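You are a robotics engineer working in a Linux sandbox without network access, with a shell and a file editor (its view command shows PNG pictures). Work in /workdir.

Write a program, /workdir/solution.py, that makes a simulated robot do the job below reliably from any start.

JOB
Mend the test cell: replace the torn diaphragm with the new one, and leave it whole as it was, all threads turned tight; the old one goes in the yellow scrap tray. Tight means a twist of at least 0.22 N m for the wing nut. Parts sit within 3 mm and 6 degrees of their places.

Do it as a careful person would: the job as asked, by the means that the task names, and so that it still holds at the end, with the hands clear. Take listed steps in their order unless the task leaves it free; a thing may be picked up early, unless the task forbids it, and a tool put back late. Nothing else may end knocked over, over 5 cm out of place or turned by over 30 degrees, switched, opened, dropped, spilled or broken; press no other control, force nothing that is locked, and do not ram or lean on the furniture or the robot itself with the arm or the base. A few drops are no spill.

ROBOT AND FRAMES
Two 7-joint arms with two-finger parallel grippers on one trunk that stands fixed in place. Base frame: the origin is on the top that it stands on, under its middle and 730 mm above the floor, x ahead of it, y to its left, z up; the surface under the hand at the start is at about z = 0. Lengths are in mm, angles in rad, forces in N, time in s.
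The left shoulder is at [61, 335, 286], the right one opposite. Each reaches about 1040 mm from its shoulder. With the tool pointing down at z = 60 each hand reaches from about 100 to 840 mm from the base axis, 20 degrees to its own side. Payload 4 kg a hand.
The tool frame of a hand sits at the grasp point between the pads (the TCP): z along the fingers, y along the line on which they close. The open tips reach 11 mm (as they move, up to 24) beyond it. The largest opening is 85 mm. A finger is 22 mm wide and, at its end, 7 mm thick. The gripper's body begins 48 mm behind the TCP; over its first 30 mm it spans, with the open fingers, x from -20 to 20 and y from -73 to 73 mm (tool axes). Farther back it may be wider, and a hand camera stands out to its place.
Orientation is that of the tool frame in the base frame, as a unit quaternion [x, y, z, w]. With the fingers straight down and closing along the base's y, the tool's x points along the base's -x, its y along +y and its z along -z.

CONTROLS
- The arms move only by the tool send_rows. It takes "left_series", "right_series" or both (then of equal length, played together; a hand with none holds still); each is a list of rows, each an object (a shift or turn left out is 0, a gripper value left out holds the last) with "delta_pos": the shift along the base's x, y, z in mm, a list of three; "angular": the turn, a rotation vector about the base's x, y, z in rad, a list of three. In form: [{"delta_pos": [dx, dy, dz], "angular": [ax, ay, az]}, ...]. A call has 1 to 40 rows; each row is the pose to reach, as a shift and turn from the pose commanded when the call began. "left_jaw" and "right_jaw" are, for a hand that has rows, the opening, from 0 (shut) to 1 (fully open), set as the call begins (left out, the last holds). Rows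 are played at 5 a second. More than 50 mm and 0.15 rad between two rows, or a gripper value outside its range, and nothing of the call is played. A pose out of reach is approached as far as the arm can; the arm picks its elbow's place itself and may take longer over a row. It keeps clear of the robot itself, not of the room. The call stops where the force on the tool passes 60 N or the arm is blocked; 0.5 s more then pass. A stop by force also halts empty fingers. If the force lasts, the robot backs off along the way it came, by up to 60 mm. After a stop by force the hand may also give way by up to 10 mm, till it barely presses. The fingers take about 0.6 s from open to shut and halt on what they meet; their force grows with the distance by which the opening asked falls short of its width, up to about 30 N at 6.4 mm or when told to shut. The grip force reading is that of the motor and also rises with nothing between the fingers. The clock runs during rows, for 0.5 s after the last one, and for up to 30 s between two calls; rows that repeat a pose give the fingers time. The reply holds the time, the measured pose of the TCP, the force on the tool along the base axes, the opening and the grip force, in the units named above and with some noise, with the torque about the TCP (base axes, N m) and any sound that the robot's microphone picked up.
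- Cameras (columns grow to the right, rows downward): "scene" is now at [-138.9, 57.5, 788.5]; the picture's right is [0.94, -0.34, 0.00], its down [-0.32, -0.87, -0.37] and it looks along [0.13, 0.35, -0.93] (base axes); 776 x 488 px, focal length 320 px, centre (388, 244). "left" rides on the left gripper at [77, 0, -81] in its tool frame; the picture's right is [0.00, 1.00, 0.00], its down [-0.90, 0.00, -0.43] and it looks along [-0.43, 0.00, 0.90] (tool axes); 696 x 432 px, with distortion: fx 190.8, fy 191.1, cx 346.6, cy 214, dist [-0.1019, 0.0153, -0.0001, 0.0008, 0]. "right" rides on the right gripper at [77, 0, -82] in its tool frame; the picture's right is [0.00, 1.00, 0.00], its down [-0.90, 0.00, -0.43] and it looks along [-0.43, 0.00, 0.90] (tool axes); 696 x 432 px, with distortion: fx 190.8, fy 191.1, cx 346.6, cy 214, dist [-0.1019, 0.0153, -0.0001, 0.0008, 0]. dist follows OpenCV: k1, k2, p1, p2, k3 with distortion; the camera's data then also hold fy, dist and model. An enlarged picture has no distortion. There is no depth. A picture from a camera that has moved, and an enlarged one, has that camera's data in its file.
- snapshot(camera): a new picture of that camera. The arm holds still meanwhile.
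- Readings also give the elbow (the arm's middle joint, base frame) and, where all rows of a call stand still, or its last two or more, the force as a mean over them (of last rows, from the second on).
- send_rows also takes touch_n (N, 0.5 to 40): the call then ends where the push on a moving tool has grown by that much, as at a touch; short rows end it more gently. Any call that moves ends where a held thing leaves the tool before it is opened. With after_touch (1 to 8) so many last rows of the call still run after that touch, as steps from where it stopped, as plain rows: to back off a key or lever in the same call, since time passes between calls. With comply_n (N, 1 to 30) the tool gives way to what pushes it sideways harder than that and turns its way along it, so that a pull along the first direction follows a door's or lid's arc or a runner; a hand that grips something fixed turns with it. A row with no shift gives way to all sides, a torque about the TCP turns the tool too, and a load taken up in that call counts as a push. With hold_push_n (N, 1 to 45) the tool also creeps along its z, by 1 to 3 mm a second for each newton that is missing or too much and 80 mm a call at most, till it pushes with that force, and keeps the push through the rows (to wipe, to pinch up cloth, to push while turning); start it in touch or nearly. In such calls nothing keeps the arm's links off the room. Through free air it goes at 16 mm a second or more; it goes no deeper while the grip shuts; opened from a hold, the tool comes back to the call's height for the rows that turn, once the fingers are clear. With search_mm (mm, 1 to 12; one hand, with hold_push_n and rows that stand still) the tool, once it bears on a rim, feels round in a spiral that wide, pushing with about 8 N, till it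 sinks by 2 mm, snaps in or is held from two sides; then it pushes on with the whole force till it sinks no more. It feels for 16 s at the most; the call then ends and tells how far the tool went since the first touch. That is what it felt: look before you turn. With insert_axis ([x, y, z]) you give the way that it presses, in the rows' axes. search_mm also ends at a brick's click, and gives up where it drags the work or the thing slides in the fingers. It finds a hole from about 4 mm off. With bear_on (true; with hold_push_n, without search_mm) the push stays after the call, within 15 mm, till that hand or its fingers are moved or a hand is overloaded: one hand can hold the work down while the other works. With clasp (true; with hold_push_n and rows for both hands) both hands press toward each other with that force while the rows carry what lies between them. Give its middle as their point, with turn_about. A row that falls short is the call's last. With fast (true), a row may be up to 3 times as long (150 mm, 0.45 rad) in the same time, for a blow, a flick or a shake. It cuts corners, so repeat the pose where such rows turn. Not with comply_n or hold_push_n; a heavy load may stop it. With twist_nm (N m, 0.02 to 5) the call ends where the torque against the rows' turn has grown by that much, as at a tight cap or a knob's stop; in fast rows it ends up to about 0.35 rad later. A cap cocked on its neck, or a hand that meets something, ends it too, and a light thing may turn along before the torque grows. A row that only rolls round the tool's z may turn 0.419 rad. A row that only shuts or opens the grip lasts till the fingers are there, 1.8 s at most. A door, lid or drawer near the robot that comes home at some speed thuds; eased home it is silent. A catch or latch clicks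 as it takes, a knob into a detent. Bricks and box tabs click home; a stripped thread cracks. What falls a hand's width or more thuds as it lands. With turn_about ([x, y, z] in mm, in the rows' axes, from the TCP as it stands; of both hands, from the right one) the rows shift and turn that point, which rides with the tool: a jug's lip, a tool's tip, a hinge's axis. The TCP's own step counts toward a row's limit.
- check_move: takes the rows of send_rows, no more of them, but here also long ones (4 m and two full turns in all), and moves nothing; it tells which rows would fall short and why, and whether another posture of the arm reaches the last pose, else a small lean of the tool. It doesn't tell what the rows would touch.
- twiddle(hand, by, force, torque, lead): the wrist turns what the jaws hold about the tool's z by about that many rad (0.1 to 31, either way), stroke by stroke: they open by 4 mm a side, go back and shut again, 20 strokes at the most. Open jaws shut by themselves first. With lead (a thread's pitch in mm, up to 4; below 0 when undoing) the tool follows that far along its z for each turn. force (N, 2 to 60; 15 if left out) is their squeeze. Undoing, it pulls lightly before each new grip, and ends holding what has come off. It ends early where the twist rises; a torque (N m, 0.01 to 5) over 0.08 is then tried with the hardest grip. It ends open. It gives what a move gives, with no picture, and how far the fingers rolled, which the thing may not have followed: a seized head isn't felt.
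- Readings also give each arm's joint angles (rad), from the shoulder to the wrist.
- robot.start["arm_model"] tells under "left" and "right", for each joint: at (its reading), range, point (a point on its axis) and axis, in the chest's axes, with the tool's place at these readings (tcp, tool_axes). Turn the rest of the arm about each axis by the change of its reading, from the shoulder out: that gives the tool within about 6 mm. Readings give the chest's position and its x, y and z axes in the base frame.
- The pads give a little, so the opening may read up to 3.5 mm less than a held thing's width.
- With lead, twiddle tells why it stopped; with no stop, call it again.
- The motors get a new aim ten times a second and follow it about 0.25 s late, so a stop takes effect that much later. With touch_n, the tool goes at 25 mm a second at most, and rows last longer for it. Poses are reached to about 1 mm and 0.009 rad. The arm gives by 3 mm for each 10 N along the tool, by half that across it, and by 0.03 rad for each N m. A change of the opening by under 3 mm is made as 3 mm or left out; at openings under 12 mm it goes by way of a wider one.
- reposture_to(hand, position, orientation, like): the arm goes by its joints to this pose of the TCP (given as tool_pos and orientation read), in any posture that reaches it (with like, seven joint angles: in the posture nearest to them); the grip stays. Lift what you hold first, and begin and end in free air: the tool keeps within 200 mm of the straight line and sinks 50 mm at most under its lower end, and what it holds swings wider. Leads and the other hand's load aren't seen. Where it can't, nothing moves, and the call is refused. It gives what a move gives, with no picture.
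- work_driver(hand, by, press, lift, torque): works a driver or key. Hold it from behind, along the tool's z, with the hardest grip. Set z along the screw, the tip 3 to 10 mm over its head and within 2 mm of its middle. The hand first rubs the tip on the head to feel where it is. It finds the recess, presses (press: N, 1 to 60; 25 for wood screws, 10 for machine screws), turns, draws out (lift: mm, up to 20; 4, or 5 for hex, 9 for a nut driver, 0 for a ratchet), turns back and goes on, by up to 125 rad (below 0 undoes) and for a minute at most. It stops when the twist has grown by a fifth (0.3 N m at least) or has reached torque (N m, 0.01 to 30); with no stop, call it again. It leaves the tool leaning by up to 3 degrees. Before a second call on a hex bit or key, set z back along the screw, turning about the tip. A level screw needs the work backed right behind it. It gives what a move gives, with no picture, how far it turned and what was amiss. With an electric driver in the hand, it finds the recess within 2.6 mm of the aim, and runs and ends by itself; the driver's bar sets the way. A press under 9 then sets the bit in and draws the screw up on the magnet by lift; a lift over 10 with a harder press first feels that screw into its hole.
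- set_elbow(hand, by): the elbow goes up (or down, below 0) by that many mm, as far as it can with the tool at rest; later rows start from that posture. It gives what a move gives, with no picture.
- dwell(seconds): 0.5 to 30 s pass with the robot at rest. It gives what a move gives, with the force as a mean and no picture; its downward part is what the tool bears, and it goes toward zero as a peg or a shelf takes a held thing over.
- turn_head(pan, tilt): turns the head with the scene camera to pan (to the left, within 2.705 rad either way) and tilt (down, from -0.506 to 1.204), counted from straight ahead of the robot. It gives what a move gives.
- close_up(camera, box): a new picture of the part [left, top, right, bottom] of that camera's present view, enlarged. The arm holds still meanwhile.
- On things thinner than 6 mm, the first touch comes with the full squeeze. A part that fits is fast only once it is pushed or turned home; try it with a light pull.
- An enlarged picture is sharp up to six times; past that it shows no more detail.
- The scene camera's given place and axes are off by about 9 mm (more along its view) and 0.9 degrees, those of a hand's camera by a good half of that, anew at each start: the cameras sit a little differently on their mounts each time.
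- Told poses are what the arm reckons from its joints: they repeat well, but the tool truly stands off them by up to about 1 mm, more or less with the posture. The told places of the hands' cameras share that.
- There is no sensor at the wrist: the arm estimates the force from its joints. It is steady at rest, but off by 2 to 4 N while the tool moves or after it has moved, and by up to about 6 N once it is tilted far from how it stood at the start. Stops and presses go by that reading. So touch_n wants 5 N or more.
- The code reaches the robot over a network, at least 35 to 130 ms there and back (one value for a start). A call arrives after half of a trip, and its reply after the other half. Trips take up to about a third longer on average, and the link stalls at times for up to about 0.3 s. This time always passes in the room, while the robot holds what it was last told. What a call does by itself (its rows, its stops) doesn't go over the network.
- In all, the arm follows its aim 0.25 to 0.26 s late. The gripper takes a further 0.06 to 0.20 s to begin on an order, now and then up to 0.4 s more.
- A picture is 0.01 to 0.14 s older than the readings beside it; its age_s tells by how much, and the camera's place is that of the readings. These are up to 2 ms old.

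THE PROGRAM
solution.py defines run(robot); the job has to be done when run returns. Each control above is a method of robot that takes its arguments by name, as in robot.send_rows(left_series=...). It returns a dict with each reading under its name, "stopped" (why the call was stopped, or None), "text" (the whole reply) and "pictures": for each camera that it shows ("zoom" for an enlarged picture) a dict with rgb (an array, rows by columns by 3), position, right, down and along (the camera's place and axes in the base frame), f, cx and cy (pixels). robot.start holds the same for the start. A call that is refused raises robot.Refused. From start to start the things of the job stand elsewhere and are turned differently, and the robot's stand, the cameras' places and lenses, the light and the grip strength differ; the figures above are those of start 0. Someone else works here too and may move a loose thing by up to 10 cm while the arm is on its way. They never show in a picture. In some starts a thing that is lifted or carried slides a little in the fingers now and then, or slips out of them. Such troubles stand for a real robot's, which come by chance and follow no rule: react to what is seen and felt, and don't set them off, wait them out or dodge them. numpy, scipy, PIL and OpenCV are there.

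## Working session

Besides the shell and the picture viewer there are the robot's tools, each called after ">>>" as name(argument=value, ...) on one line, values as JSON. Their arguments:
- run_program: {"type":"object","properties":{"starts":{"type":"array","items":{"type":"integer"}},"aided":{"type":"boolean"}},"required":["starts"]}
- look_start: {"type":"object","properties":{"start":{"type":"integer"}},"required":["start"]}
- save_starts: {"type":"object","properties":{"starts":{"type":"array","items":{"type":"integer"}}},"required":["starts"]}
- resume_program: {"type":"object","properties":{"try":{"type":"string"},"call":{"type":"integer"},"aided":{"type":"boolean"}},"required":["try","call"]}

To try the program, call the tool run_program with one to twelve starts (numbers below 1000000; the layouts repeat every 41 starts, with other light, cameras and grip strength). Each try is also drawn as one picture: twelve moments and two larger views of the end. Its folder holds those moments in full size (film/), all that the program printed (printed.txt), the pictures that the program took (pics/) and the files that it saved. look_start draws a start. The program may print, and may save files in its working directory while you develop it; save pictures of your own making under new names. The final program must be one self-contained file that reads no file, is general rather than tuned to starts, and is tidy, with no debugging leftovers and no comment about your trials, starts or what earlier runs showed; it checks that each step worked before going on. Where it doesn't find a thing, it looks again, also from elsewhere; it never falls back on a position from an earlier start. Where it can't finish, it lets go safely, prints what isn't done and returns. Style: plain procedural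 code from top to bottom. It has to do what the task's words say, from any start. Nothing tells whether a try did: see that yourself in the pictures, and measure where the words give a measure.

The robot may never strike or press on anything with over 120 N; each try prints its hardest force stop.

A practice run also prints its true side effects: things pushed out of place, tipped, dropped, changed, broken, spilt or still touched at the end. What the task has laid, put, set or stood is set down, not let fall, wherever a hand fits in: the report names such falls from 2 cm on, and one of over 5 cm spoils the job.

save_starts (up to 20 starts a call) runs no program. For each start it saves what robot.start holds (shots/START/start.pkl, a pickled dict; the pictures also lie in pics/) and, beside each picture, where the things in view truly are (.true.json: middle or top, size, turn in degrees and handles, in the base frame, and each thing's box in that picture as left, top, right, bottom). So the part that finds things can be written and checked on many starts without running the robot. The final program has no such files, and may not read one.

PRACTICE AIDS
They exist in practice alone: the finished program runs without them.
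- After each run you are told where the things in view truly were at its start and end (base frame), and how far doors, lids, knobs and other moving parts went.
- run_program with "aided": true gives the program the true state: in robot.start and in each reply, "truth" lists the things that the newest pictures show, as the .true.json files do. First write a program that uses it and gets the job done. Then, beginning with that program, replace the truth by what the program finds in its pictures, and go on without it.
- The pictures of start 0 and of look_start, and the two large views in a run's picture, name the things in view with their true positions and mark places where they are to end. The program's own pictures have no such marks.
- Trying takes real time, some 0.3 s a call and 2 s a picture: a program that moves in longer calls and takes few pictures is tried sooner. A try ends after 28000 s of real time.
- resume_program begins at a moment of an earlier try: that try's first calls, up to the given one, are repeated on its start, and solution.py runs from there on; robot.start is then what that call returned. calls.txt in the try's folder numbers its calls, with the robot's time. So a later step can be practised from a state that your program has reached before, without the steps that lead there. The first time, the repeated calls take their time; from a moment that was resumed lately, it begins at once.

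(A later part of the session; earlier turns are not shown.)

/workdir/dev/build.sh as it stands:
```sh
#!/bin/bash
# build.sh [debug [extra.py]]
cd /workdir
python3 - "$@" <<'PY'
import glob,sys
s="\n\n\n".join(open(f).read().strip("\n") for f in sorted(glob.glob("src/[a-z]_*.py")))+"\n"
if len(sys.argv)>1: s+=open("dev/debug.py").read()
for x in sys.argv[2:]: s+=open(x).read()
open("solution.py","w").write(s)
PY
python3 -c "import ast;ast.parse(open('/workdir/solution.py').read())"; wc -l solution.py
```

```bash
cd /workdir; cat src/h_plan.py src/i_handle.py
```

```text
# ---------------------------------------------------------------- planning

LEANS = np.array([0, 8, -8, 15, -15, 22, -22, 30, -30]) * DEG
PAD = 18.0
SNUG = 2.5


def top_of(thing):
    return max(apply(thing["pose"], solid["corners"])[:, 2].max() for solid in thing["solids"])


def hover(job, name, stance):
    """The stance raised so that the part, if it is held, passes over everything else."""
    tallest = max(top_of(thing) for other, thing in job["things"].items() if other != name)
    hang = PARTS[name]["grip"] + 30 * abs(stance[4])
    return at_height(stance, max(tallest + 13 + hang, stance[2] + 35))


def on_cell(job, place):
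    x, y, _ = apply(inverse(job["things"]["cell"]["pose"]), place[:3])
    return bool(abs(x) < 84 and abs(y) < 37)


def skyline(job, name):
    """Maps of how high things stand, a part itself left out: one without what belongs to the cell, one with it."""
    maps = [job["ground"].copy(), job["ground"].copy()]
    for other, thing in job["things"].items():
        for solid in thing["solids"] if other != name else []:
            heights = footprint(job["places"], solid, thing["pose"]) * top_of(dict(thing, solids=[solid]))
            for each in maps[on_cell(job, thing["pose"][:3, 3]):]:
                np.maximum(each, heights, out=each, casting="unsafe")
    return [cv2.dilate(each, disc(4)) for each in maps]


def passable(job, maps, points, stances):
    """Whether points of the tool frame stay over the maps' heights, and the wrist in reach, on a way."""
    shoulder = job["bases"][job["hand"]] + SHOULDER * UP
    for stance in between(stances, 25, 0.25)[::-1]:
        tool = tool_at(stance)
        wrist = apply(tool, -WRIST * UP)
        if apart(wrist, shoulder) < 232 or np.linalg.norm(wrist - shoulder) > 712:
            return False
        placed = apply(tool, points)
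        heights = pick_up(maps[not on_cell(job, stance)], on_map(job["places"], placed)[None])[0]
        if (placed[:, 2] + 1 < heights).any():
            return False
    return True


def azimuths(job, place, first, step):
    """The azimuths whole steps from a first one that suit the wrist at a place, the easiest first."""
    easy = easy_azimuth(job, place)
    turns = wrap(first + step * np.arange(round(TURN / step)) - easy)
    return [easy + turn for turn in sorted(turns, key=abs) if abs(turn) < 135 * DEG]


def grip_stance(job, name, azimuth, lean):
    """The stance that takes a part where it stands."""
    height = PARTS[name]["grip"] - PAD + 9 * abs(math.sin(lean))
    pads = apply(job["things"][name]["pose"], height * UP)
    return np.r_[pads - PAD * (math.sin(lean) * heading(azimuth) - math.cos(lean) * UP), azimuth, lean]


def placing_stance(held, place, azimuth):
    """The stance that stands a part upright at a place; held is its pose in the tool frame."""
    stance = np.r_[0, 0, 0, azimuth, math.atan2(held[0, 2], -held[2, 2])]
    stance[:3] = place - (tool_at(stance) @ held)[:3, 3]
    return stance


def plan_placing(job, name, maps, held, start, goals):
    """The first of the goals that a held part can be brought to from a stance, and the azimuth to do it with."""
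    part = PARTS[name]
    points = np.r_[hand_points(part["opening"]), apply(held, part_points(part["solids"]))]
    skew = yaw_of(tool_at(placing_stance(held, UP, 0)) @ held)
    checks = 0
    for goal in goals:
        place, misses = goal["pose"][:3, 3], 0
        first, step = (yaw_of(goal["pose"]) - skew, part["period"]) if name == "cover" else (yaw_of(goal["pose"]), 15 * DEG)
        for azimuth in goal.get("azimuths") or azimuths(job, place, first, step):
            end = placing_stance(held, place, azimuth)
            way = [hover(job, name, start), hover(job, name, end), end]
            if passable(job, maps, points, way):
                if reachable(job, way):
                    return goal, azimuth
                checks, misses = checks + 1, misses + 1
                if checks > 60:
                    return None
                if misses > 3 and len(goals) > 1:
                    break
    return None


def plan_taking(job, name, goals):
    """The azimuth and lean of a grip with which a part can be taken and brought to one of the goals."""
    pose, maps, points = job["things"][name]["pose"], skyline(job, name), hand_points(PARTS[name]["opening"])
    first, step = (yaw_of(pose), TURN / 2) if name in NUTS else (yaw_of(job["things"]["cell"]["pose"]), 15 * DEG)
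    for lean in LEANS:
        dead_ends = 0
        for azimuth in azimuths(job, pose[:3, 3], first, step):
            stance = grip_stance(job, name, azimuth, lean)
            above = hover(job, name, stance)
            way = [at_height(stance_now(job), max(above[2], stance_now(job)[2])), above, stance]
            if dead_ends < (6 if name == "cover" else 1) and passable(job, maps, points, way) and reachable(job, way):
                if plan_placing(job, name, maps, inverse(tool_at(stance)) @ pose, stance, goals):
                    return azimuth, lean
                dead_ends += 1
    return None


def parking(job, name):
    """Goals on the bare bench for a part, the near and roomy ones first."""
    places, things = job["places"], job["things"]
    taken = (job["ground"] > 0).astype(np.uint8)
    for other, thing in things.items():
        if other != name and (other == "cell" or not on_cell(job, thing["pose"][:3, 3])):
            berth = {"cell": 2, "tray": 2, "new diaphragm": 18}.get(other, 10)
            taken |= cv2.dilate(sum(footprint(places, solid, thing["pose"]) for solid in thing["solids"]).clip(0, 1), disc(berth))
    if name in NUTS and on_cell(job, things["cover"]["pose"][:3, 3]):
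        for goal in parking(job, "cover")[:3]:
            taken |= cv2.dilate(footprint(places, COVER[0], goal["pose"]), disc(10))
    room = cv2.distanceTransform(1 - taken, cv2.DIST_L2, 5) * MAP_STEP
    cell = things["cell"]["pose"]
    spots = apply(cell, grid(280, 10))
    reach = np.linalg.norm(spots - job["bases"][job["hand"]], axis=1)
    elbow_room = cv2.distanceTransform((job["ground"] < 120).astype(np.uint8), cv2.DIST_L2, 5) * MAP_STEP
    squeeze = np.maximum(110 - pick_up(elbow_room, on_map(places, spots)[None])[0], 0)
    effort = np.linalg.norm(spots - cell[:3, 3], axis=1) + 3 * (squeeze + np.maximum(np.abs(reach - 480) - 215, 0))
    points, found = part_points(PARTS[name]["solids"]), []
    for yaw in yaw_of(cell) + (np.arange(-90, 90, 15) * DEG if name == "cover" else np.zeros(1)):
        spare = pick_up(room, on_map(places, spots[:, None] + apply(standing((0, 0, 0), yaw), points))).min(1)
        cost = effort - 4 * np.minimum(spare, 26) + 20 * abs(yaw - yaw_of(cell))
        found += [(cost[i], spots[i], yaw) for i in np.flatnonzero(spare > 8)]
    chosen = []
    for _, spot, yaw in sorted(found, key=lambda entry: entry[0])[:1500]:
        if len(chosen) < 80 and all(apart(spot, at) > 18 or abs(yaw - turn) > 0.4 for at, turn in chosen):
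            chosen.append((spot, yaw))
    return [{"pose": standing(spot, yaw), "entry": 0, "slack": 12} for spot, yaw in chosen]


def seat(job, name):
    return [{"pose": seat_of(job, name), "entry": PARTS[name]["entry"], "slack": SNUG}]


def in_tray(job, name):
    spots = sorted(grid(14, 14), key=np.linalg.norm)
    return [{"pose": job["things"]["tray"]["pose"] @ standing(spot + TRAY_FLOOR * UP), "entry": 24, "slack": 12}
            for spot in spots]


# ------------------------------------------------------- finding and moving

def middle_of(job, name):
    thing = job["things"][name]
    corners = np.concatenate([solid["corners"] for solid in thing["solids"]])
    return apply(thing["pose"], corners[:, 2].max() / 2 * UP), np.linalg.norm(corners[:, :2], axis=1).max()


def neighbours(job, name):
    """The things that may hide some of a part, as (solids, pose)."""
    place = job["things"][name]["pose"][:3, 3]
    return [(thing["solids"], thing["pose"]) for other, thing in job["things"].items()
            if other != name and apart(thing["pose"][:3, 3], place) < 190]


def turned_poses(name, pose, step):
    period = PARTS[name]["period"]
    return [pose @ standing((0, 0, 0), yaw) for yaw in (np.arange(-period / 2, period / 2, step) if period else [0.0])]


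def locate(job, name, reach=9.0):
    """Measures a part close to where it is thought to stand; tells whether it is there."""
    thing, others = job["things"][name], neighbours(job, name)
    middle, radius = middle_of(job, name)
    view = take_view(job, middle, radius + reach + 12)
    poses = turned_poses(name, thing["pose"], {"cover": 3, "spring": 30}.get(name, 10) * DEG)
    if name == "cover":
        poses = poses[len(poses) // 2 - 3:len(poses) // 2 + 4]
    spread = [2, 2, 0, 0, 0, 0.1 * bool(PARTS[name]["period"])]
    fits = [refine(view, thing["solids"], pose, others, spread)
            for pose in search(view, thing["solids"], poses, others, grid(reach, 0.75), 0.75, count=3, gap=1.5)]
    pose, quality = max(fits, key=lambda fit: fit[1], default=(None, 0))
    if quality > GOOD_FIT:
        thing["pose"] = pose
    return quality > GOOD_FIT


def whereabouts(job, name):
    """Yields poses that a part which isn't where it was thought to be may have."""
    thing = job["things"][name]
    last = thing["pose"]
    yield last
    for view in lookouts(job, last[:3, 3]):
        if thing["solids"] is DIAPHRAGM:
            poses = [spot_by_colour(job, name, [view])]
        else:
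            view = take_view(job, last[:3, 3] * (1, 1, 0), 170)
            poses = search(view, thing["solids"], turned_poses(name, standing(last[:3, 3] * (1, 1, 0)), 10 * DEG), [],
                           grid(150, 2), 2, count=4)
        others = [other["pose"][:3, 3] for key, other in job["things"].items() if key != name]
        yield from (pose for pose in poses if pose is not None and all(apart(pose[:3, 3], at) > 25 for at in others))


def over_cell(job, name):
    """Brings the hand back over the middle of the cell."""
    place = job["things"]["cell"]["pose"][:3, 3]
    goal = hover(job, name, np.r_[place, easy_azimuth(job, place), stance_now(job)[4]])
    rise(job, goal[2])
    glide(job, goal)


def come_over(job, name, goals_of):
    """Brings the open hand over a part that it has seen there; gives the stance that takes it."""
    thing = job["things"][name]
    for pose in itertools.islice(whereabouts(job, name), 16):
        thing["pose"] = pose
        for _ in range(3):
            grip = plan_taking(job, name, goals_of(job, name))
            if grip is None and not on_cell(job, stance_now(job)):
                over_cell(job, name)
                grip = plan_taking(job, name, goals_of(job, name))
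            if grip is None:
                break
            planned = grip_stance(job, name, *grip)
            if not (travel(job, hover(job, name, planned), PARTS[name]["opening"]) and locate(job, name)):
                break
            turn = wrap(yaw_of(thing["pose"]) - grip[0], TURN / 2) if name in NUTS else 0.0
            stance = grip_stance(job, name, grip[0] + turn, grip[1])
            if apart(stance, planned) < 4 and abs(turn) < 0.2:
                return stance
    raise Trouble(f"the {name} was not found within reach")


def note_grip(job, name):
    """Notes how a part sits between the jaws that have just shut on it, and how it looks there."""
    thing, tool = job["things"][name], tool_pose(job)
    thing["pose"] = shifted(thing["pose"], -apply(inverse(tool), thing["pose"][:3, 3])[1] * tool[:3, 1])
    middle, radius = middle_of(job, name)
    view = take_view(job, middle, min(radius, 40) + 14)
    edges = seen_edges(view, thing["solids"], thing["pose"], neighbours(job, name), 1.0)
    job["held"] = {"name": name, "pose": inverse(tool) @ thing["pose"], "edges": edges,
                   "look": edge_profiles(view, thing["pose"], *edges)}


def measure_sag(job):
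    """Looks how far the held part has slid down in the fingers."""
    held = job["held"]
    middle, radius = middle_of(job, held["name"])
    view, pose = take_view(job, middle, min(radius, 40) + 14), tool_pose(job) @ held["pose"]
    poses = [shifted(pose, -sag * UP) for sag in np.arange(-2, 14, 0.25)]
    likeness = [edge_profiles(view, each, *held["edges"]) @ held["look"] for each in poses]
    if max(likeness) > 0.3:
        held["pose"] = inverse(tool_pose(job)) @ poses[np.argmax(likeness)]
    return max(likeness)


def pick(job, name, goals_of):
    """Takes a part and lifts it clear; tells whether it came."""
    stance = come_over(job, name, goals_of)
    if feel_down(job, stance, (30, 20, 0)):
        send(job, STILL * 3, 0)
    if -4.5 < reading(job, "opening") - PARTS[name]["width"] < 2.5:
        note_grip(job, name)
    else:
        send(job, STILL * 2, PARTS[name]["opening"])
    rise(job, hover(job, name, stance)[2])
    return job["held"] is not None


def lower_onto(job, goal, azimuth):
    """Feels the held part down onto a goal, if need be at spots round it; tells whether it got all the way."""
    rings = ((0, 1), (0.8, 6), (1.7, 8)) if goal["slack"] == SNUG else ((0, 1),)
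    for shift in [radius * heading(azimuth + i * TURN / count) for radius, count in rings for i in range(count)]:
        measure_sag(job)
        stance = placing_stance(job["held"]["pose"], goal["pose"][:3, 3] + shift, azimuth)
        ready = at_height(stance, stance[2] + goal["entry"] + 6)
        if not feel_down(job, ready, (14, 7, 0)):
            return False
        for force, most in ((6, 1.6), (10, 1.6 if goal["slack"] == SNUG else 8)):
            press_down(job, stance[2] - 6, force)
            gap = stance_now(job)[2] - stance[2]
            if not job["held"] or gap < most:
                return job["held"] is not None and gap > -3
        rise(job, ready[2] + 14)
        if not job["held"]:
            break
    return False


def tray_has_moved(job):
    """Looks once more where the tray stands."""
    before = job["things"]["tray"]["pose"][:3, 3]
    find_by_colour(job, "tray", [take_view(job)], before)
    return apart(job["things"]["tray"]["pose"][:3, 3], before) > 10


def bring(job, name, goals_of):
    """Carries the held part to one of its goals and down onto it, still gripped; gives that goal."""
    goals = goals_of(job, name)
    for _ in range(5):
        if not (job["held"] and goals):
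            break
        plan = plan_placing(job, name, skyline(job, name), job["held"]["pose"], stance_now(job), goals)
        if plan is None and on_cell(job, stance_now(job)):
            break
        if plan is None:
            over_cell(job, name)
            continue
        goal, azimuth = plan
        above = hover(job, name, placing_stance(job["held"]["pose"], goal["pose"][:3, 3], azimuth))
        there = travel(job, above)
        if there and goals_of is in_tray:
            if tray_has_moved(job):
                goals = goals_of(job, name)
                continue
            there = arrived(job, above) or travel(job, above)
        if there and job["held"] and lower_onto(job, goal, azimuth):
            return goal
        rise(job, above[2])
        goals = [other for other in goals if apart(other["pose"][:3, 3], goal["pose"][:3, 3]) > 12]
    return None


def release(job, name, goal):
    """Lets a part go on its goal and draws the hand up; tells whether the part is then seen there."""
    thing, stance = job["things"][name], stance_now(job)
    job["held"] = None
    send(job, STILL * 3, PARTS[name]["opening"])
    thing["pose"] = standing((*thing["pose"][:2, 3], goal["pose"][2, 3]), yaw_of(thing["pose"]))
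    rise(job, hover(job, name, stance)[2])
    return locate(job, name) and apart(thing["pose"][:3, 3], goal["pose"][:3, 3]) < goal["slack"]


def park_held(job):
    """Sets whatever is held down on the bench."""
    if job["held"]:
        name = job["held"]["name"]
        goal = bring(job, name, parking)
        if goal:
            release(job, name, goal)


def carry(job, name, goals_of):
    """Moves a part onto one of its goals."""
    for _ in range(6):
        if job["held"] or pick(job, name, goals_of):
            goal = bring(job, name, goals_of)
            if goal and release(job, name, goal):
                return
            park_held(job)
    raise Trouble(f"the {name} could not be set in place")
```

```bash
cd /workdir; cat src/j_nuts.py src/k_job.py; cat dev/debug.py
```

```text
# ----------------------------------------------------------- the wing nuts

QUARTER = TURN / 4
STUD_TIP = 68.0
ROLL_OPENING = 48
PRIED = 8.65
AMPLE_TWIST = 0.36


def mid_stroke(job, name):
    """The middle of half a turn of azimuths that the hand can roll through over a nut's stud."""
    if name not in job["strokes"]:
        place = apply(seat_of(job, name), PARTS[name]["grip"] * UP)
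        maps, points = skyline(job, name), hand_points(ROLL_OPENING)
        for turn in sorted(range(-100, 50, 10), key=lambda degrees: abs(degrees + 24)):
            middle = np.r_[place, arm_bearing(job, place) + SIDES[job["hand"]] * turn * DEG, 0]
            over = at_height(middle, CLEAR)
            way = [over, middle, middle - (0, 0, 0, QUARTER + 0.22, 0), middle + (0, 0, 10, QUARTER + 0.08, 0), middle, over]
            if passable(job, maps, points, way) and reachable(job, way):
                job["strokes"][name] = middle[3]
                break
        else:
            raise Trouble(f"the hand can't turn the {name}")
    return job["strokes"][name]


def grip_wings(job, name, azimuth):
    """Rolls the open jaws to an azimuth round a nut on its stud and shuts them; tells whether they hold its wings."""
    goal = grip_stance(job, name, azimuth, 0)
    if reading(job, "opening") < ROLL_OPENING - 4:
        send(job, STILL * 2, ROLL_OPENING)
    send(job, rolling_rows(azimuth - stance_now(job)[3]))
    if reading(job, "elbow")[2] < 440:
        keep_elbow_up(job)
    if not (arrived(job, goal, 1.8) or glide(job, goal) or glide(job, goal)):
        raise Trouble(f"the hand can't roll over the {name}")
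    send(job, STILL * 2, 0)
    return 5 < reading(job, "opening") < 10


def leave_stud(job, name):
    """Rolls the hand to the middle of its stroke and lifts it."""
    if not job["held"]:
        send(job, STILL * 2, ROLL_OPENING)
    stance = np.r_[stance_now(job)[:3], mid_stroke(job, name), 0]
    rise(job, stance[2] + 8 * bool(job["held"]))
    send(job, rolling_rows(stance[3] - stance_now(job)[3]))
    rise(job, hover(job, name, stance)[2])


def reach_nut(job, name):
    """Looks how a nut stands on its stud and grips its wings."""
    thing, middle = job["things"][name], mid_stroke(job, name)
    for turn in (0, -0.6, 0.6, 0):
        stance = grip_stance(job, name, middle, 0)
        over = hover(job, name, stance)
        if travel(job, over + (0, 0, 0, turn, 0), ROLL_OPENING) and locate(job, name, 3):
            thing["pose"][:2, 3] = stance[:2]
            if (arrived(job, over) or glide(job, over)) and feel_down(job, stance, (30, 20, 0)):
                if grip_wings(job, name, middle + wrap(yaw_of(thing["pose"]) - middle, TURN / 2)):
                    return
            leave_stud(job, name)
    raise Trouble(f"the {name} can't be gripped on its stud")


def regrip(job, name, roll):
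    """Lets a nut's wings go and takes them again half a turn from there."""
    if not grip_wings(job, name, stance_now(job)[3] + roll):
        leave_stud(job, name)
        reach_nut(job, name)


def turn_nut(job, name, angle, sink=0.0, **options):
    """Rolls the gripped nut along its thread; tells whether the roll was stopped."""
    thing, before = job["things"][name], stance_now(job)[3]
    stopped = send(job, rolling_rows(angle, PITCH * angle / TURN - sink), **options)
    turned = stance_now(job)[3] - before
    thing["pose"] = standing(thing["pose"][:3, 3] + PITCH * turned / TURN * UP, before + turned)
    return stopped or abs(turned - angle) > 0.1


def comes_off(job):
    """Pulls lightly on the gripped nut; tells whether it follows, and else takes the pull back."""
    before = stance_now(job)[2]
    send(job, straight_rows(5 * UP, 2) + straight_rows(5 * UP))
    if stance_now(job)[2] > before + 1.3:
        return True
    send(job, straight_rows(-5 * UP))
    return False


def unscrew(job, name):
    """Turns a nut off its stud and lifts it."""
    reach_nut(job, name)
    thing = job["things"][name]
    for _ in range(24):
        turn_nut(job, name, max(mid_stroke(job, name) + QUARTER - stance_now(job)[3], 0.05))
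        in_hand = inverse(tool_pose(job)) @ thing["pose"]
        if thing["pose"][2, 3] > STUD_TIP - 2.5 and reading(job, "opening") > 5 and comes_off(job):
            thing["pose"] = tool_pose(job) @ in_hand
            note_grip(job, name)
            leave_stud(job, name)
            return
        regrip(job, name, -TURN / 2)
    raise Trouble(f"the {name} doesn't come off")


def on_stud(job, name):
    pose = shifted(seat_of(job, name), (STUD_TIP - PARTS[name]["seat"]) * UP)
    return [{"pose": pose, "entry": 1, "slack": SNUG, "azimuths": [mid_stroke(job, name)]}]


def start_thread(job, name):
    """Sets a nut on its stud and turns it till a pull shows that the thread has taken."""
    for _ in range(6):
        if (job["held"] or pick(job, name, on_stud)) and bring(job, name, on_stud):
            held, job["held"] = job["held"], None
            job["things"][name]["pose"] = on_stud(job, name)[0]["pose"]
            turn_nut(job, name, -QUARTER, sink=1.0, twist_nm=0.5)
            if not comes_off(job):
                return
            job["held"] = held
            leave_stud(job, name)
        park_held(job)
    raise Trouble(f"the {name} doesn't take the thread")


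def feels_tight(job, name):
    """Turns the gripped nut on in small steps while the twist grows; tells whether it then was ample.

    The twist is what the reading drops by as the jaws let go."""
    for _ in range(8):
        twist = reading(job, "ft_torque")[2]
        if twist > 0.6 or reading(job, "opening") > PRIED:
            send(job, STILL * 3, ROLL_OPENING)
            if twist - reading(job, "ft_torque")[2] > AMPLE_TWIST:
                return True
            regrip(job, name, 0)
        if stance_now(job)[3] < mid_stroke(job, name) - QUARTER - 0.1:
            break
        turn_nut(job, name, -0.1)
    return False


def run_down(job, name, height=0.0):
    """Turns the gripped nut down till it is tight or its foot is at a height, and lets it go."""
    thing, low = job["things"][name], mid_stroke(job, name) - QUARTER
    for _ in range(36):
        angle = (height - thing["pose"][2, 3]) / PITCH * TURN
        if angle > -0.1:
            break
        if stance_now(job)[3] < low + 0.08:
            regrip(job, name, TURN / 2)
        stopped = turn_nut(job, name, max(low - stance_now(job)[3], angle), twist_nm=0.45)
        if (stopped or reading(job, "opening") > PRIED) and feels_tight(job, name):
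            break
    else:
        raise Trouble(f"the {name} doesn't come tight")
    leave_stud(job, name)
    if thing["pose"][2, 3] > PARTS[name]["seat"] + 2.2:
        raise Trouble(f"the {name} binds before it is home")
# ----------------------------------------------------------------- the job

def open_cell(job):
    for name in NUTS:
        unscrew(job, name)
        carry(job, name, parking)
    for name in STACK:
        carry(job, name, parking)


def scrap_torn(job):
    carry(job, "torn diaphragm", in_tray)


def fit_new(job):
    carry(job, "new diaphragm", seat)


def close_cell(job):
    for name in reversed(STACK):
        carry(job, name, seat)


def tighten_nuts(job):
    """Runs the first nut just home, so that the cover stays level, then tightens the second, the first and the second."""
    first, second = NUTS
    for name, height in ((first, PARTS[first]["seat"]), (second, 0.0)):
        start_thread(job, name)
        run_down(job, name, height)
    for name in (first, second):
        reach_nut(job, name)
        run_down(job, name)
        if not locate(job, name, 3):
            raise Trouble(f"the {name} doesn't sit on the cover")


def clear_away(job):
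    """Sets down what is still held, lets go and lifts the hand away."""
    park_held(job)
    while job["held"] and stance_now(job)[2] > 25 and not press_down(job, 20, 8):
        pass
    job["held"] = None
    send(job, STILL * 3, reading(job, "opening") + 20)
    rise(job, 220)


def run(robot):
    start = robot.start
    job = {"robot": robot, "readings": dict(start), "hand": "right", "mount": np.eye(4), "things": {},
           "held": None, "strokes": {},
           "bases": {hand: np.array([*start["arm_model"][hand]["point"][0][:2], 0.0]) for hand in SIDES}}
    steps = [("find the things", survey), ("open the cell", open_cell),
             ("put the torn diaphragm in the tray", scrap_torn), ("fit the new diaphragm", fit_new),
             ("put the cell together", close_cell), ("tighten the wing nuts", tighten_nuts)]
    try:
        while steps:
            steps[0][1](job)
            steps.pop(0)
        print("The test cell is mended and the torn diaphragm lies in the tray.")
    except (Trouble, robot.Refused) as trouble:
        print(f"Stopped: {trouble}. Not done: {'; '.join(what for what, _ in steps)}.")
    try:
        clear_away(job)
    except (Trouble, robot.Refused) as trouble:
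        print(f"The hand could not be cleared away: {trouble}.")


# ======================= development wrapper =======================
import builtins, pickle, traceback, time as _time
np.set_printoptions(precision=2, suppress=True, linewidth=200)
_L = open("log.txt", "w"); _S = {"n": 0, "depth": 0, "job": None, "checks": 0, "view": None, "q": [], "limit": 10 ** 9}
def log(*a):
    builtins.print(" " * _S["depth"], *a, file=_L); _L.flush()
def print(*a):
    builtins.print(*a); log("PRINT", *a)
def _safe(f):
    def g(*a):
        try: return f(*a)
        except Exception: log("DEBUGERR", traceback.format_exc()[-400:])
    return g
_TN = {"first wing nut": "wing nut", "second wing nut": "wing nut", "cover": "cell cover", "tray": "scrap tray"}
@_safe
def _logcall(name, k, r):
    job = _S["job"]; h = job["hand"] if job else "right"
    if name == "check_move":
        _S["checks"] += 1
        if "fall short" in r["text"] and job:
            rr = k[h + "_series"][-1]; tp = tool_pose(job)
            y = Rotation.from_rotvec(rr["angular"]).as_matrix() @ tp[:3, :3]
            log("  #%d CHK" % _S["n"], len(k[h + "_series"]), tp[:3, 3] + rr["delta_pos"], "az%.0f lean%.0f" % ((bearing(y[:, 1]) / DEG + 270) % 360 - 180, math.acos(-y[2, 2] * .99999) / DEG), r["text"].replace("\n", " ")[:260])
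    elif name in ("send_rows", "set_elbow"):
        extra = [l for l in r["text"].split("\n") if not l.startswith(("left", "right", "chest", "head", "time"))]
        y = Rotation.from_quat(r[h + "_orientation"]).as_matrix()
        log("  #%d %s t%.0f" % (_S["n"], name[:4] + str(len(k.get(h + "_series", []))), r["time"]), np.array(r[h + "_tool_pos"]), "az%.1f" % ((bearing(y[:, 1]) / DEG + 270) % 360 - 180),
            "F", r[h + "_wrist_force"], "Tz", r[h + "_ft_torque"][2], "o", r[h + "_opening"], "e%.0f j3 %.2f j7 %.2f" % (r[h + "_elbow"][2], r[h + "_joint angles"][2], r[h + "_joint angles"][6]),
            {a: b for a, b in k.items() if a in ("touch_n", "twist_nm")} or "", " ".join(extra)[:190])
    if "truth" in r and r.get("pictures") and job:
        _S["truth"] = r["truth"]
        seen = _S.setdefault("seen", {})
        for t in r["truth"]:
            if "centre" not in t or "tilt" not in t: continue
            old = seen.setdefault(t["name"], [])
            if not any(np.linalg.norm(np.subtract(t["centre"], o["centre"])) < 4 and abs(t["tilt"] - o["tilt"]) < 3 for o in old):
                if (old and np.linalg.norm(np.subtract(t["centre"], reading(job, "tool_pos"))) > 45) or t["tilt"] > 2:
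                    log("  #%d TRUTH" % _S["n"], t["name"], t["centre"], "yaw", t["yaw"], "tilt", t["tilt"])
                old.append(t)
class _Robot:
    def __init__(s, r): s.r = r; s.start = r.start; s.Refused = r.Refused
    def __getattr__(s, name):
        def f(**k):
            _S["n"] += 1
            if _S["n"] > _S["limit"]: raise Trouble("call limit of the test")
            try: r = getattr(s.r, name)(**k)
            except s.r.Refused as x:
                log("#%d REFUSED" % _S["n"], name, x); raise
            _logcall(name, k, r)
            return r
        return f
def _truth(job, name, pose):
    out = []
    for t in _S.get("truth") or []:
        if t["name"] == _TN.get(name, name):
            sol = job["things"][name]["solids"]
            c = apply(pose, max(s["corners"][:, 2].max() for s in sol) / 2 * UP)
            d = c - np.array(t["centre"])
            out.append((float(np.linalg.norm(d)), "err %s yaw %.1f true %s tilt %s/%.1f" % (d, yaw_of(pose) / DEG, t.get("yaw"), t.get("tilt"), tilt_of(pose) / DEG)))
    return min(out)[1] if out else ""
def _state(job):
    return {k: v for k, v in job.items() if k not in ("robot", "readings", "lens", "places", "ground", "bare")} | {"readings": {k: v for k, v in job["readings"].items() if k not in ("pictures", "arm_model")}}
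_QUIET = ("locate", "measure_sag", "tray_has_moved", "plan_taking", "mid_stroke", "comes_off", "note_grip")
@_safe
def _before(name, job, label):
    if name in ("carry", "unscrew", "start_thread", "reach_nut", "clear_away"):
        pickle.dump(_state(job) | {"truth": _S.get("truth")}, open("s%04d_%s.pkl" % (_S["n"], name), "wb"))
    if name not in _QUIET: log(">", name, label, "#%d" % _S["n"])
@_safe
def _after(name, job, a, r, label, c0, t0):
    more = ""
    if name == "locate":
        pose = job["things"][a[0]]["pose"]
        more = "q %s at %s %s" % (_S["q"], pose[:3, 3], _truth(job, a[0], pose))
    if name == "measure_sag":
        more = "%s in hand %s %s" % (job["held"]["name"], job["held"]["pose"][:3, 3], _truth(job, job["held"]["name"], tool_pose(job) @ job["held"]["pose"]))
    if name == "note_grip": more = "in hand %s n%d" % (job["held"]["pose"][:3, 3], len(job["held"]["edges"][0]))
    if name == "tray_has_moved": more = str(job["things"]["tray"]["pose"][:3, 3])
    if name == "lower_onto" and job["held"]: more = "off goal %s" % (job["things"][job["held"]["name"]]["pose"][:3, 3] - a[0]["pose"][:3, 3])
    if name in ("locate", "measure_sag", "note_grip"):
        v = dict(_S["view"], slopes={}); v["rgb"] = cv2.imencode(".jpg", np.ascontiguousarray(v["rgb"]), [1, 95])[1]
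        pickle.dump({"view": v, "state": _state(job), "truth": _S.get("truth"), "args": a}, open("v%04d_%s.pkl" % (_S["n"], name), "wb"))
    if name == "cell_seen_from_above": more = "q %s" % _S["q"]
    if name == "survey":
        pickle.dump({k: job[k] for k in ("lens", "places", "ground", "bare")}, open("maps.pkl", "wb"))
        more = str({n: (job["things"][n]["pose"][:3, 3], round(yaw_of(job["things"][n]["pose"]) / DEG, 1)) for n in ("cell", "tray", "new diaphragm")}) + str(job["mount"][:3, 3])
    if name == "run_down": more = "z %.2f" % job["things"][a[0]]["pose"][2, 3]
    show = np.round(r, 2) if isinstance(r, (float, np.floating)) or (name == "plan_taking" and r) else (r["pose"][:3, 3] if isinstance(r, dict) else r if isinstance(r, (bool, np.bool_)) else r is not None)
    if name != "mid_stroke" or _S["checks"] > c0:
        log("<", name, label, "#%d" % _S["n"], show, more, "checks %d cpu %.1f" % (_S["checks"] - c0, _time.process_time() - t0))
def _trace(name):
    f = globals()[name]
    def g(job, *a, **k):
        _S["job"] = job
        label = [x for x in a if isinstance(x, str)] + [x.__name__ for x in a if callable(x)]
        c0, t0 = _S["checks"], _time.process_time(); _S["q"] = []
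        _before(name, job, label)
        _S["depth"] += 1
        try: r = f(job, *a, **k)
        finally: _S["depth"] -= 1
        _after(name, job, a, r, label, c0, t0)
        return r
    globals()[name] = g
for _n in ("survey cell_seen_from_above measure_cell carry pick bring release lower_onto locate measure_sag note_grip tray_has_moved over_cell plan_taking unscrew mid_stroke "
           "reach_nut comes_off start_thread run_down feels_tight clear_away").split(): _trace(_n)
_take_view = take_view
def take_view(*a):
    _S["view"] = _take_view(*a); return _S["view"]
_refine = refine
def refine(*a, **k):
    r = _refine(*a, **k); _S["q"].append(round(r[1], 2)); return r
_calibrate = calibrate
def calibrate(*a):
    r = _calibrate(*a); log("residual", r[2], len(a[0])); return r
_run = run
def run(robot):
    try: _run(_Robot(robot))
    except Exception:
        log(traceback.format_exc()); builtins.print("CRASH, see log")
```

```bash
cd /workdir; cat dev/mock.py; cat dev/mp.py; cat dev/res.py; cat dev/lg.sh; ls runs; ls runs/019_start17 | head -30; cat dev/off.py
```

```text
exec(open('/workdir/dev/off.py').read())
C=pickle.load(open('/tmp/cal.pkl','rb'))
class Mock:
    class Refused(Exception): pass
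    def __init__(s,st): s.start=st; s.T=None; s.o=85; s.az=0; s.n=0; s.c=0; s.rows=0
    def rep(s,stop=None):
        j7=s.az-bearing(s.T[:3,3]-(60,-330,0))
        return {'right_tool_pos':s.T[:3,3].tolist(),'right_orientation':Rotation.from_matrix(s.T[:3,:3]).as_quat().tolist(),'right_opening':s.o,'right_joint angles':[0]*6+[j7],'right_elbow':[0,0,600],'right_ft_torque':[0,0,1*(s.o<20)],'stopped':stop}
    def send_rows(s,right_series,right_jaw=None,**k):
        assert len(right_series)<=40; s.n+=1; s.rows+=len(right_series)
        r=right_series[-1]; a=np.array(r.get('angular',[0,0,0.])); s.T=s.T.copy()
        s.T[:3,:3]=Rotation.from_rotvec(a).as_matrix()@s.T[:3,:3]; s.T[:3,3]+=r['delta_pos']; s.az+=a[2]
        if right_jaw is not None: s.o=max(right_jaw*85,PARTS[cur[0]]['width'] if right_jaw==0 else 0)
        if k.get('touch_n') in(6,10): s.T[2,3]+=6; return s.rep('t')
        if k.get('twist_nm') and JOB['things'][cur[0]]['pose'][2,3]<61.3: return s.rep('t')
        return s.rep()
    def check_move(s,right_series):
        assert len(right_series)<=40; s.c+=1
        for r in right_series:
            T=s.T.copy(); T[:3,:3]=Rotation.from_rotvec(r['angular']).as_matrix()@T[:3,:3]; T[:3,3]+=r['delta_pos']
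            if not 240<apart(apply(T,-310*UP),(60,-330))<720 or apart(apply(T,-150*UP),(60,330))<130: return {'right hand would fall short':1}
        return {}
cur=[None]
def locate(job,name,reach=0): cur[0]=name; return True
def measure_sag(job): return 1
def note_grip(job,name): job['held']={'name':name,'pose':inverse(tool_pose(job))@job['things'][name]['pose']}
def comes_off(job): return JOB['things'][cur[0]]['pose'][2,3]>68.1
def tray_has_moved(job): return False
ims=[]
for s in [int(x) for x in sys.argv[1:]] or (2,3,4,7,10,11,12,15,16,17,35,39):
    p,m=C[s]; t0=time.time()
    D=[pickle.load(open(f'/workdir/runs/013_start{s}/over{i}.pkl','rb')) for i in range(2)]
    vs=[view_of(x['pictures']['right'],m) for x in D]
    for v,x in zip(vs,D):
        T=np.eye(4); T[:3,3],T[:3,:3]=x['tool'][:2]; v['fingers']=[(fingers(85),T)]
    R=Mock(pickle.load(open(f'/workdir/shots/{s}/start.pkl','rb'))); R.T=T; R.az=yaw_of(T)
    def find_cell(job):
        global JOB; JOB=job; job['readings'].update(R.rep())
    measure_cell=lambda job,g:(p,vs)
    _st=scrap_torn; snap={}
    def scrap_torn(job):
        snap.update({k:dict(v) for k,v in job['things'].items()}); _st(job)
    run(R); scrap_torn=_st
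    print(s,R.n,R.c,R.rows,round(time.time()-t0,1))
    job=JOB; places=job['places']
    c,sh=colours_on_map(vs[1],places,0); c0,sh0=colours_on_map(vs[0],places,0)
    im=np.where(sh[...,None],np.exp(c)-15,np.exp(c0)-15).clip(0,255)
    im[job['ground']>0]=im[job['ground']>0]*.6+[0,0,90]
    for n,t in (snap or job['things']).items():
        if n not in('cell','tray'):
            for so in t['solids']: im[footprint(places,so,t['pose'])>0]=(255,0,0) if 'dia' in n else (0,160+10*len(n)%90,0)
    ims.append(np.ascontiguousarray(im.astype(np.uint8)[::-1,::-1][50:-50,50:-50]))
sheet(ims,4,1.0)
exec(open('/workdir/dev/off.py').read())
def loadjob(d,which=-1,pat='s*'):
    job=pickle.load(open(sorted(glob.glob(d+'/'+pat+'.pkl'))[which],'rb')); job.update(pickle.load(open(d+'/maps.pkl','rb'))); return job
def mapim(job,extra=[],half=330):
    g=job['ground']; im=np.where((g>0)[...,None],np.stack([120+g/2.2,60+0*g,60+0*g],-1),(215,215,215)).astype(np.uint8)
    for n,t in job['things'].items():
        f=sum(footprint(job['places'],s,t['pose']) for s in t['solids'])>0
        im[f]={'cell':(60,60,60),'tray':(220,200,0),'cover':(0,120,200),'new diaphragm':(255,0,0)}.get(n,(0,150,0))
    r=np.linalg.norm(job['places']-job['bases']['right'],axis=2)
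    for R in (300,500,700,750): im[np.abs(r-R)<1]=(0,0,255)
    im=cv2.resize(im,None,fx=2,fy=2,interpolation=cv2.INTER_NEAREST)
    for p,c in extra: cv2.circle(im,tuple(int(v*2) for v in on_map(job['places'],np.array(p,float)[None])[0]),3,c,-1)
    im=im[420-half:420+half,420-half:420+half]
    return np.ascontiguousarray(im)
if __name__=='__main__':
    ims=[]
    for s in sys.argv[2:]:
        job=loadjob('/workdir/runs/%s_start%s'%(sys.argv[1],s)); im=mapim(job)
        cv2.putText(im,s,(10,30),0,1,(255,255,255),2); ims.append(im)
    print(job['places'][0,0],job['places'][0,-1],job['places'][-1,0])
    sheet(ims,3,0.8)
# res.py rundir call "python statements using job"  -> builds solution.py that resumes from the state saved at that call
import sys,glob,pickle,base64,zlib,subprocess
d,n,code=sys.argv[1],int(sys.argv[2]),sys.argv[3]
job=pickle.load(open(glob.glob(f'/workdir/runs/{d}/s{n:04d}_*.pkl')[0],'rb')); m=pickle.load(open(f'/workdir/runs/{d}/maps.pkl','rb'))
m['lens']=dict(m['lens'],slopes={},rgb=m['lens']['rgb']*0); job.update(m)
b=base64.b85encode(zlib.compress(pickle.dumps(job),9)).decode()
open('/tmp/extra.py','w').write(f'''
import base64, zlib
def _run(robot):
    job = pickle.loads(zlib.decompress(base64.b85decode({b!r})))
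    job["robot"] = robot; job["readings"].update({{k: v for k, v in robot.start.items()}}); _S["job"] = job; _S["n"] = {n}
    pickle.dump({{k: job[k] for k in ("lens", "places", "ground", "bare")}}, open("maps.pkl", "wb"))
    try:
        {code}
    except Trouble as t: print("TROUBLE", t)
    clear_away(job)
''')
subprocess.run(['/workdir/dev/build.sh','debug','/tmp/extra.py'])
#!/bin/bash
# lg.sh run start from to  : log lines between call numbers
awk -v a=$3 -v b=$4 '{ if (match($0,/#[0-9]+/)) n=substr($0,RSTART+1,RLENGTH-1)+0; if (n>=a && n<=b) print }' runs/$1_start$2/log.txt | sed -E 's/ +/ /g; s/the force on the tool changed by as much as was asked/TOUCH/; s/; the commanded pose is now the measured one//; s/\(right hand\)//; s/stopped in row/STOP/; s/np.float64//g; s/checks 0 //; s/array//g' | cut -c1-${5:-200}
002_start1
005_start0
006_start1
007_start1
008_start1
009_start1
009_start8
009_start9
010_start1
011_start1
012_start0
012_start23
013_start10
013_start11
013_start12
013_start15
013_start16
013_start17
013_start2
013_start3
013_start35
013_start39
013_start4
013_start7
014_start1
014_start11
014_start15
014_start2
014_start8
014_start9
015_start0
015_start10
015_start35
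015_start7
016_start0
016_start1
016_start10
016_start12
016_start15
016_start17
016_start2
016_start23
016_start3
016_start39
016_start4
016_start7
017_start0
017_start1
017_start10
017_start12
017_start15
017_start17
017_start23
017_start3
017_start35
017_start36
017_start4
017_start7
018_start0
019_start0
019_start1
019_start10
019_start12
019_start15
019_start17
019_start23
019_start3
019_start35
019_start36
019_start4
019_start7
020_start4
021_start10
022_start10
022_start12
022_start17
022_start23
calls.txt
film
film.png
log.txt
maps.pkl
pics
printed.txt
s0034_reach_nut.pkl
s0034_unscrew.pkl
s0077_carry.pkl
s0087_reach_nut.pkl
s0087_unscrew.pkl
s0128_carry.pkl
s0138_carry.pkl
s0164_carry.pkl
s0192_carry.pkl
s0278_carry.pkl
s0385_carry.pkl
s0780_clear_away.pkl
solution.py
v0038_locate.pkl
v0075_note_grip.pkl
v0080_measure_sag.pkl
v0087_locate.pkl
v0090_locate.pkl
v0126_note_grip.pkl
v0131_measure_sag.pkl
v0138_locate.pkl
v0145_locate.pkl
v0150_note_grip.pkl
import pickle,json,glob,sys,time,os
from PIL import Image
for f in sorted(glob.glob('/workdir/src/[a-z]_*.py')): exec(compile(open(f).read(),f,'exec'))
np.set_printoptions(precision=2,suppress=True,linewidth=170)
def loadpic(png):
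    d=json.load(open(png[:-4]+'.json')); d={k:(np.array(v) if isinstance(v,list) else v) for k,v in d.items()}
    d['rgb']=np.array(Image.open(png).convert('RGB')); return d
def draw(view,items,k=1,gap=1.0):
    im=cv2.resize(view['rgb'],None,fx=k,fy=k,interpolation=cv2.INTER_CUBIC)
    for it in items:
        P,T=seen_edges(view,it[0],it[1],it[2] if len(it)>2 else [],gap)
        for q in project(view,apply(it[1],P)): cv2.circle(im,tuple(np.round(((q+.5)*k-.5)*16).astype(int)),10,(0,255,0),-1,cv2.LINE_AA,4)
    return im
def sheet(ims,cols,sc=1.0,out='/workdir/pics/m.png'):
    ims=[cv2.resize(i,None,fx=sc,fy=sc,interpolation=cv2.INTER_AREA) for i in ims]
    h=max(i.shape[0] for i in ims); w=max(i.shape[1] for i in ims)
    W=np.zeros((h*((len(ims)+cols-1)//cols),w*cols,3),np.uint8)
    for n,i in enumerate(ims): W[h*(n//cols):h*(n//cols)+i.shape[0],w*(n%cols):w*(n%cols)+i.shape[1]]=i
    Image.fromarray(W).save(out)
import builtins
def fit_dims(build,d,free,items,reaches=(1,.7,.5,.4,.3),gap=1.5,posefree=(1,1,0,0,0,1),prior=2.0):
    """items: list of [view,pose,others]; fits dims + per-item pose"""
    G=globals(); d=dict(d)
    def outl(dd,eye,tape):
        it=iter(tape) if tape else None
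        def myint(x):
            if it is not None: return next(it)
            tape.append(builtins.int(x)); return tape[-1]
        sol=build(dd); G['int']=myint
        try: L=[outline(s,eye,gap) for s in sol]
        finally: del G['int']
        return sol,np.concatenate([l[0] for l in L]),np.concatenate([l[1] for l in L])
    pf=[i for i in range(6) if posefree[i]]
    for reach in reaches:
        n=len(free); blocks=[]
        for v,pose,others in items:
            eye=apply(inverse(pose),v['pose'][:3,3]); tape=[]
            sol,P,T=outl(d,eye,tape)
            k=in_frame(v,project(v,apply(pose,P))); k[k]=~hidden(apply(pose,P[k]),v['pose'][:3,3],[(sol,pose)]+others+v['fingers'])
            q,nr=edges_in_picture(v,pose,P[k],T[k]); sc=pixels_per_mm(v,pose[:3,3])
            o,w=edge_offsets(v,q,nr,reach*sc)
            J=[]
            for f in free:
                dd=dict(d); dd[f]+=1e-3
                J.append(((project(v,apply(pose,outl(dd,eye,tape)[1][k]))-q)*nr).sum(1)/1e-3)
            for i in pf:
                J.append(((project(v,apply(nudged(pose,1e-4*np.eye(6)[i],pose),P[k]))-q)*nr).sum(1)/1e-4)
            blocks.append((np.stack(J,1)/sc,o/sc,w))
        m=len(pf); N=n+m*len(items); A=np.zeros((sum(len(b[1]) for b in blocks),N)); r=0
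        for j,(J,o,w) in enumerate(blocks):
            A[r:r+len(o),:n]=J[:,:n]; A[r:r+len(o),n+m*j:n+m*j+m]=J[:,n:]; r+=len(o)
        sp=np.r_[[prior]*n,np.tile([2 if i<3 else .05 for i in pf],len(items))]
        o=np.concatenate([b[1] for b in blocks]); w=np.concatenate([b[2] for b in blocks])
        st=fit_step(A,o,w,reach,np.zeros(N),sp)
        for i,f in enumerate(free): d[f]=float(d[f]+st[i])
        for j,it in enumerate(items):
            s6=np.zeros(6); s6[pf]=st[n+m*j:n+m*j+m]; it[1]=nudged(it[1],s6,it[1])
    return {k:round(v,2) for k,v in d.items()}
```

```bash
cd /workdir; for s in 0 1 3 4 7 10 12 15 17 23 35 36; do echo "== $s: $(cat runs/019_start$s/printed.txt | tr '\n' ' ' | cut -c1-250)"; done; python3 dev/mp.py 019 0 1 3 4 7 10 12 15 17 23 35 36
```

```text
== 0: Stopped: the jaws missed the wings of the first wing nut. Not done: tighten the wing nuts. 
== 1: Stopped: the first wing nut was not found within reach. Not done: tighten the wing nuts. 
== 3: Stopped: the jaws missed the wings of the second wing nut. Not done: open the cell; put the torn diaphragm in the tray; fit the new diaphragm; put the cell together; tighten the wing nuts. 
== 4: Stopped: the jaws missed the wings of the first wing nut. Not done: tighten the wing nuts. 
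== 7: Stopped: the jaws missed the wings of the first wing nut. Not done: open the cell; put the torn diaphragm in the tray; fit the new diaphragm; put the cell together; tighten the wing nuts. 
== 10: Stopped: the spring was not found within reach. Not done: put the cell together; tighten the wing nuts. 
== 12: Stopped: the jaws missed the wings of the first wing nut. Not done: tighten the wing nuts. 
== 15: Stopped: the jaws missed the wings of the first wing nut. Not done: tighten the wing nuts. 
== 17: Stopped: the clamp ring could not be set in place. Not done: open the cell; put the torn diaphragm in the tray; fit the new diaphragm; put the cell together; tighten the wing nuts. 
== 23: Stopped: the jaws missed the wings of the first wing nut. Not done: tighten the wing nuts. 
== 35: Stopped: the jaws missed the wings of the first wing nut. Not done: tighten the wing nuts. 
== 36: The cover has slipped out of the fingers. Stopped: the clamp ring could not be set in place. Not done: open the cell; put the torn diaphragm in the tray; fit the new diaphragm; put the cell together; tighten the wing nuts. 
[-230.39 -157.9     0.  ] [-230.39  682.1     0.  ] [ 609.61 -157.9     0.  ]
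```

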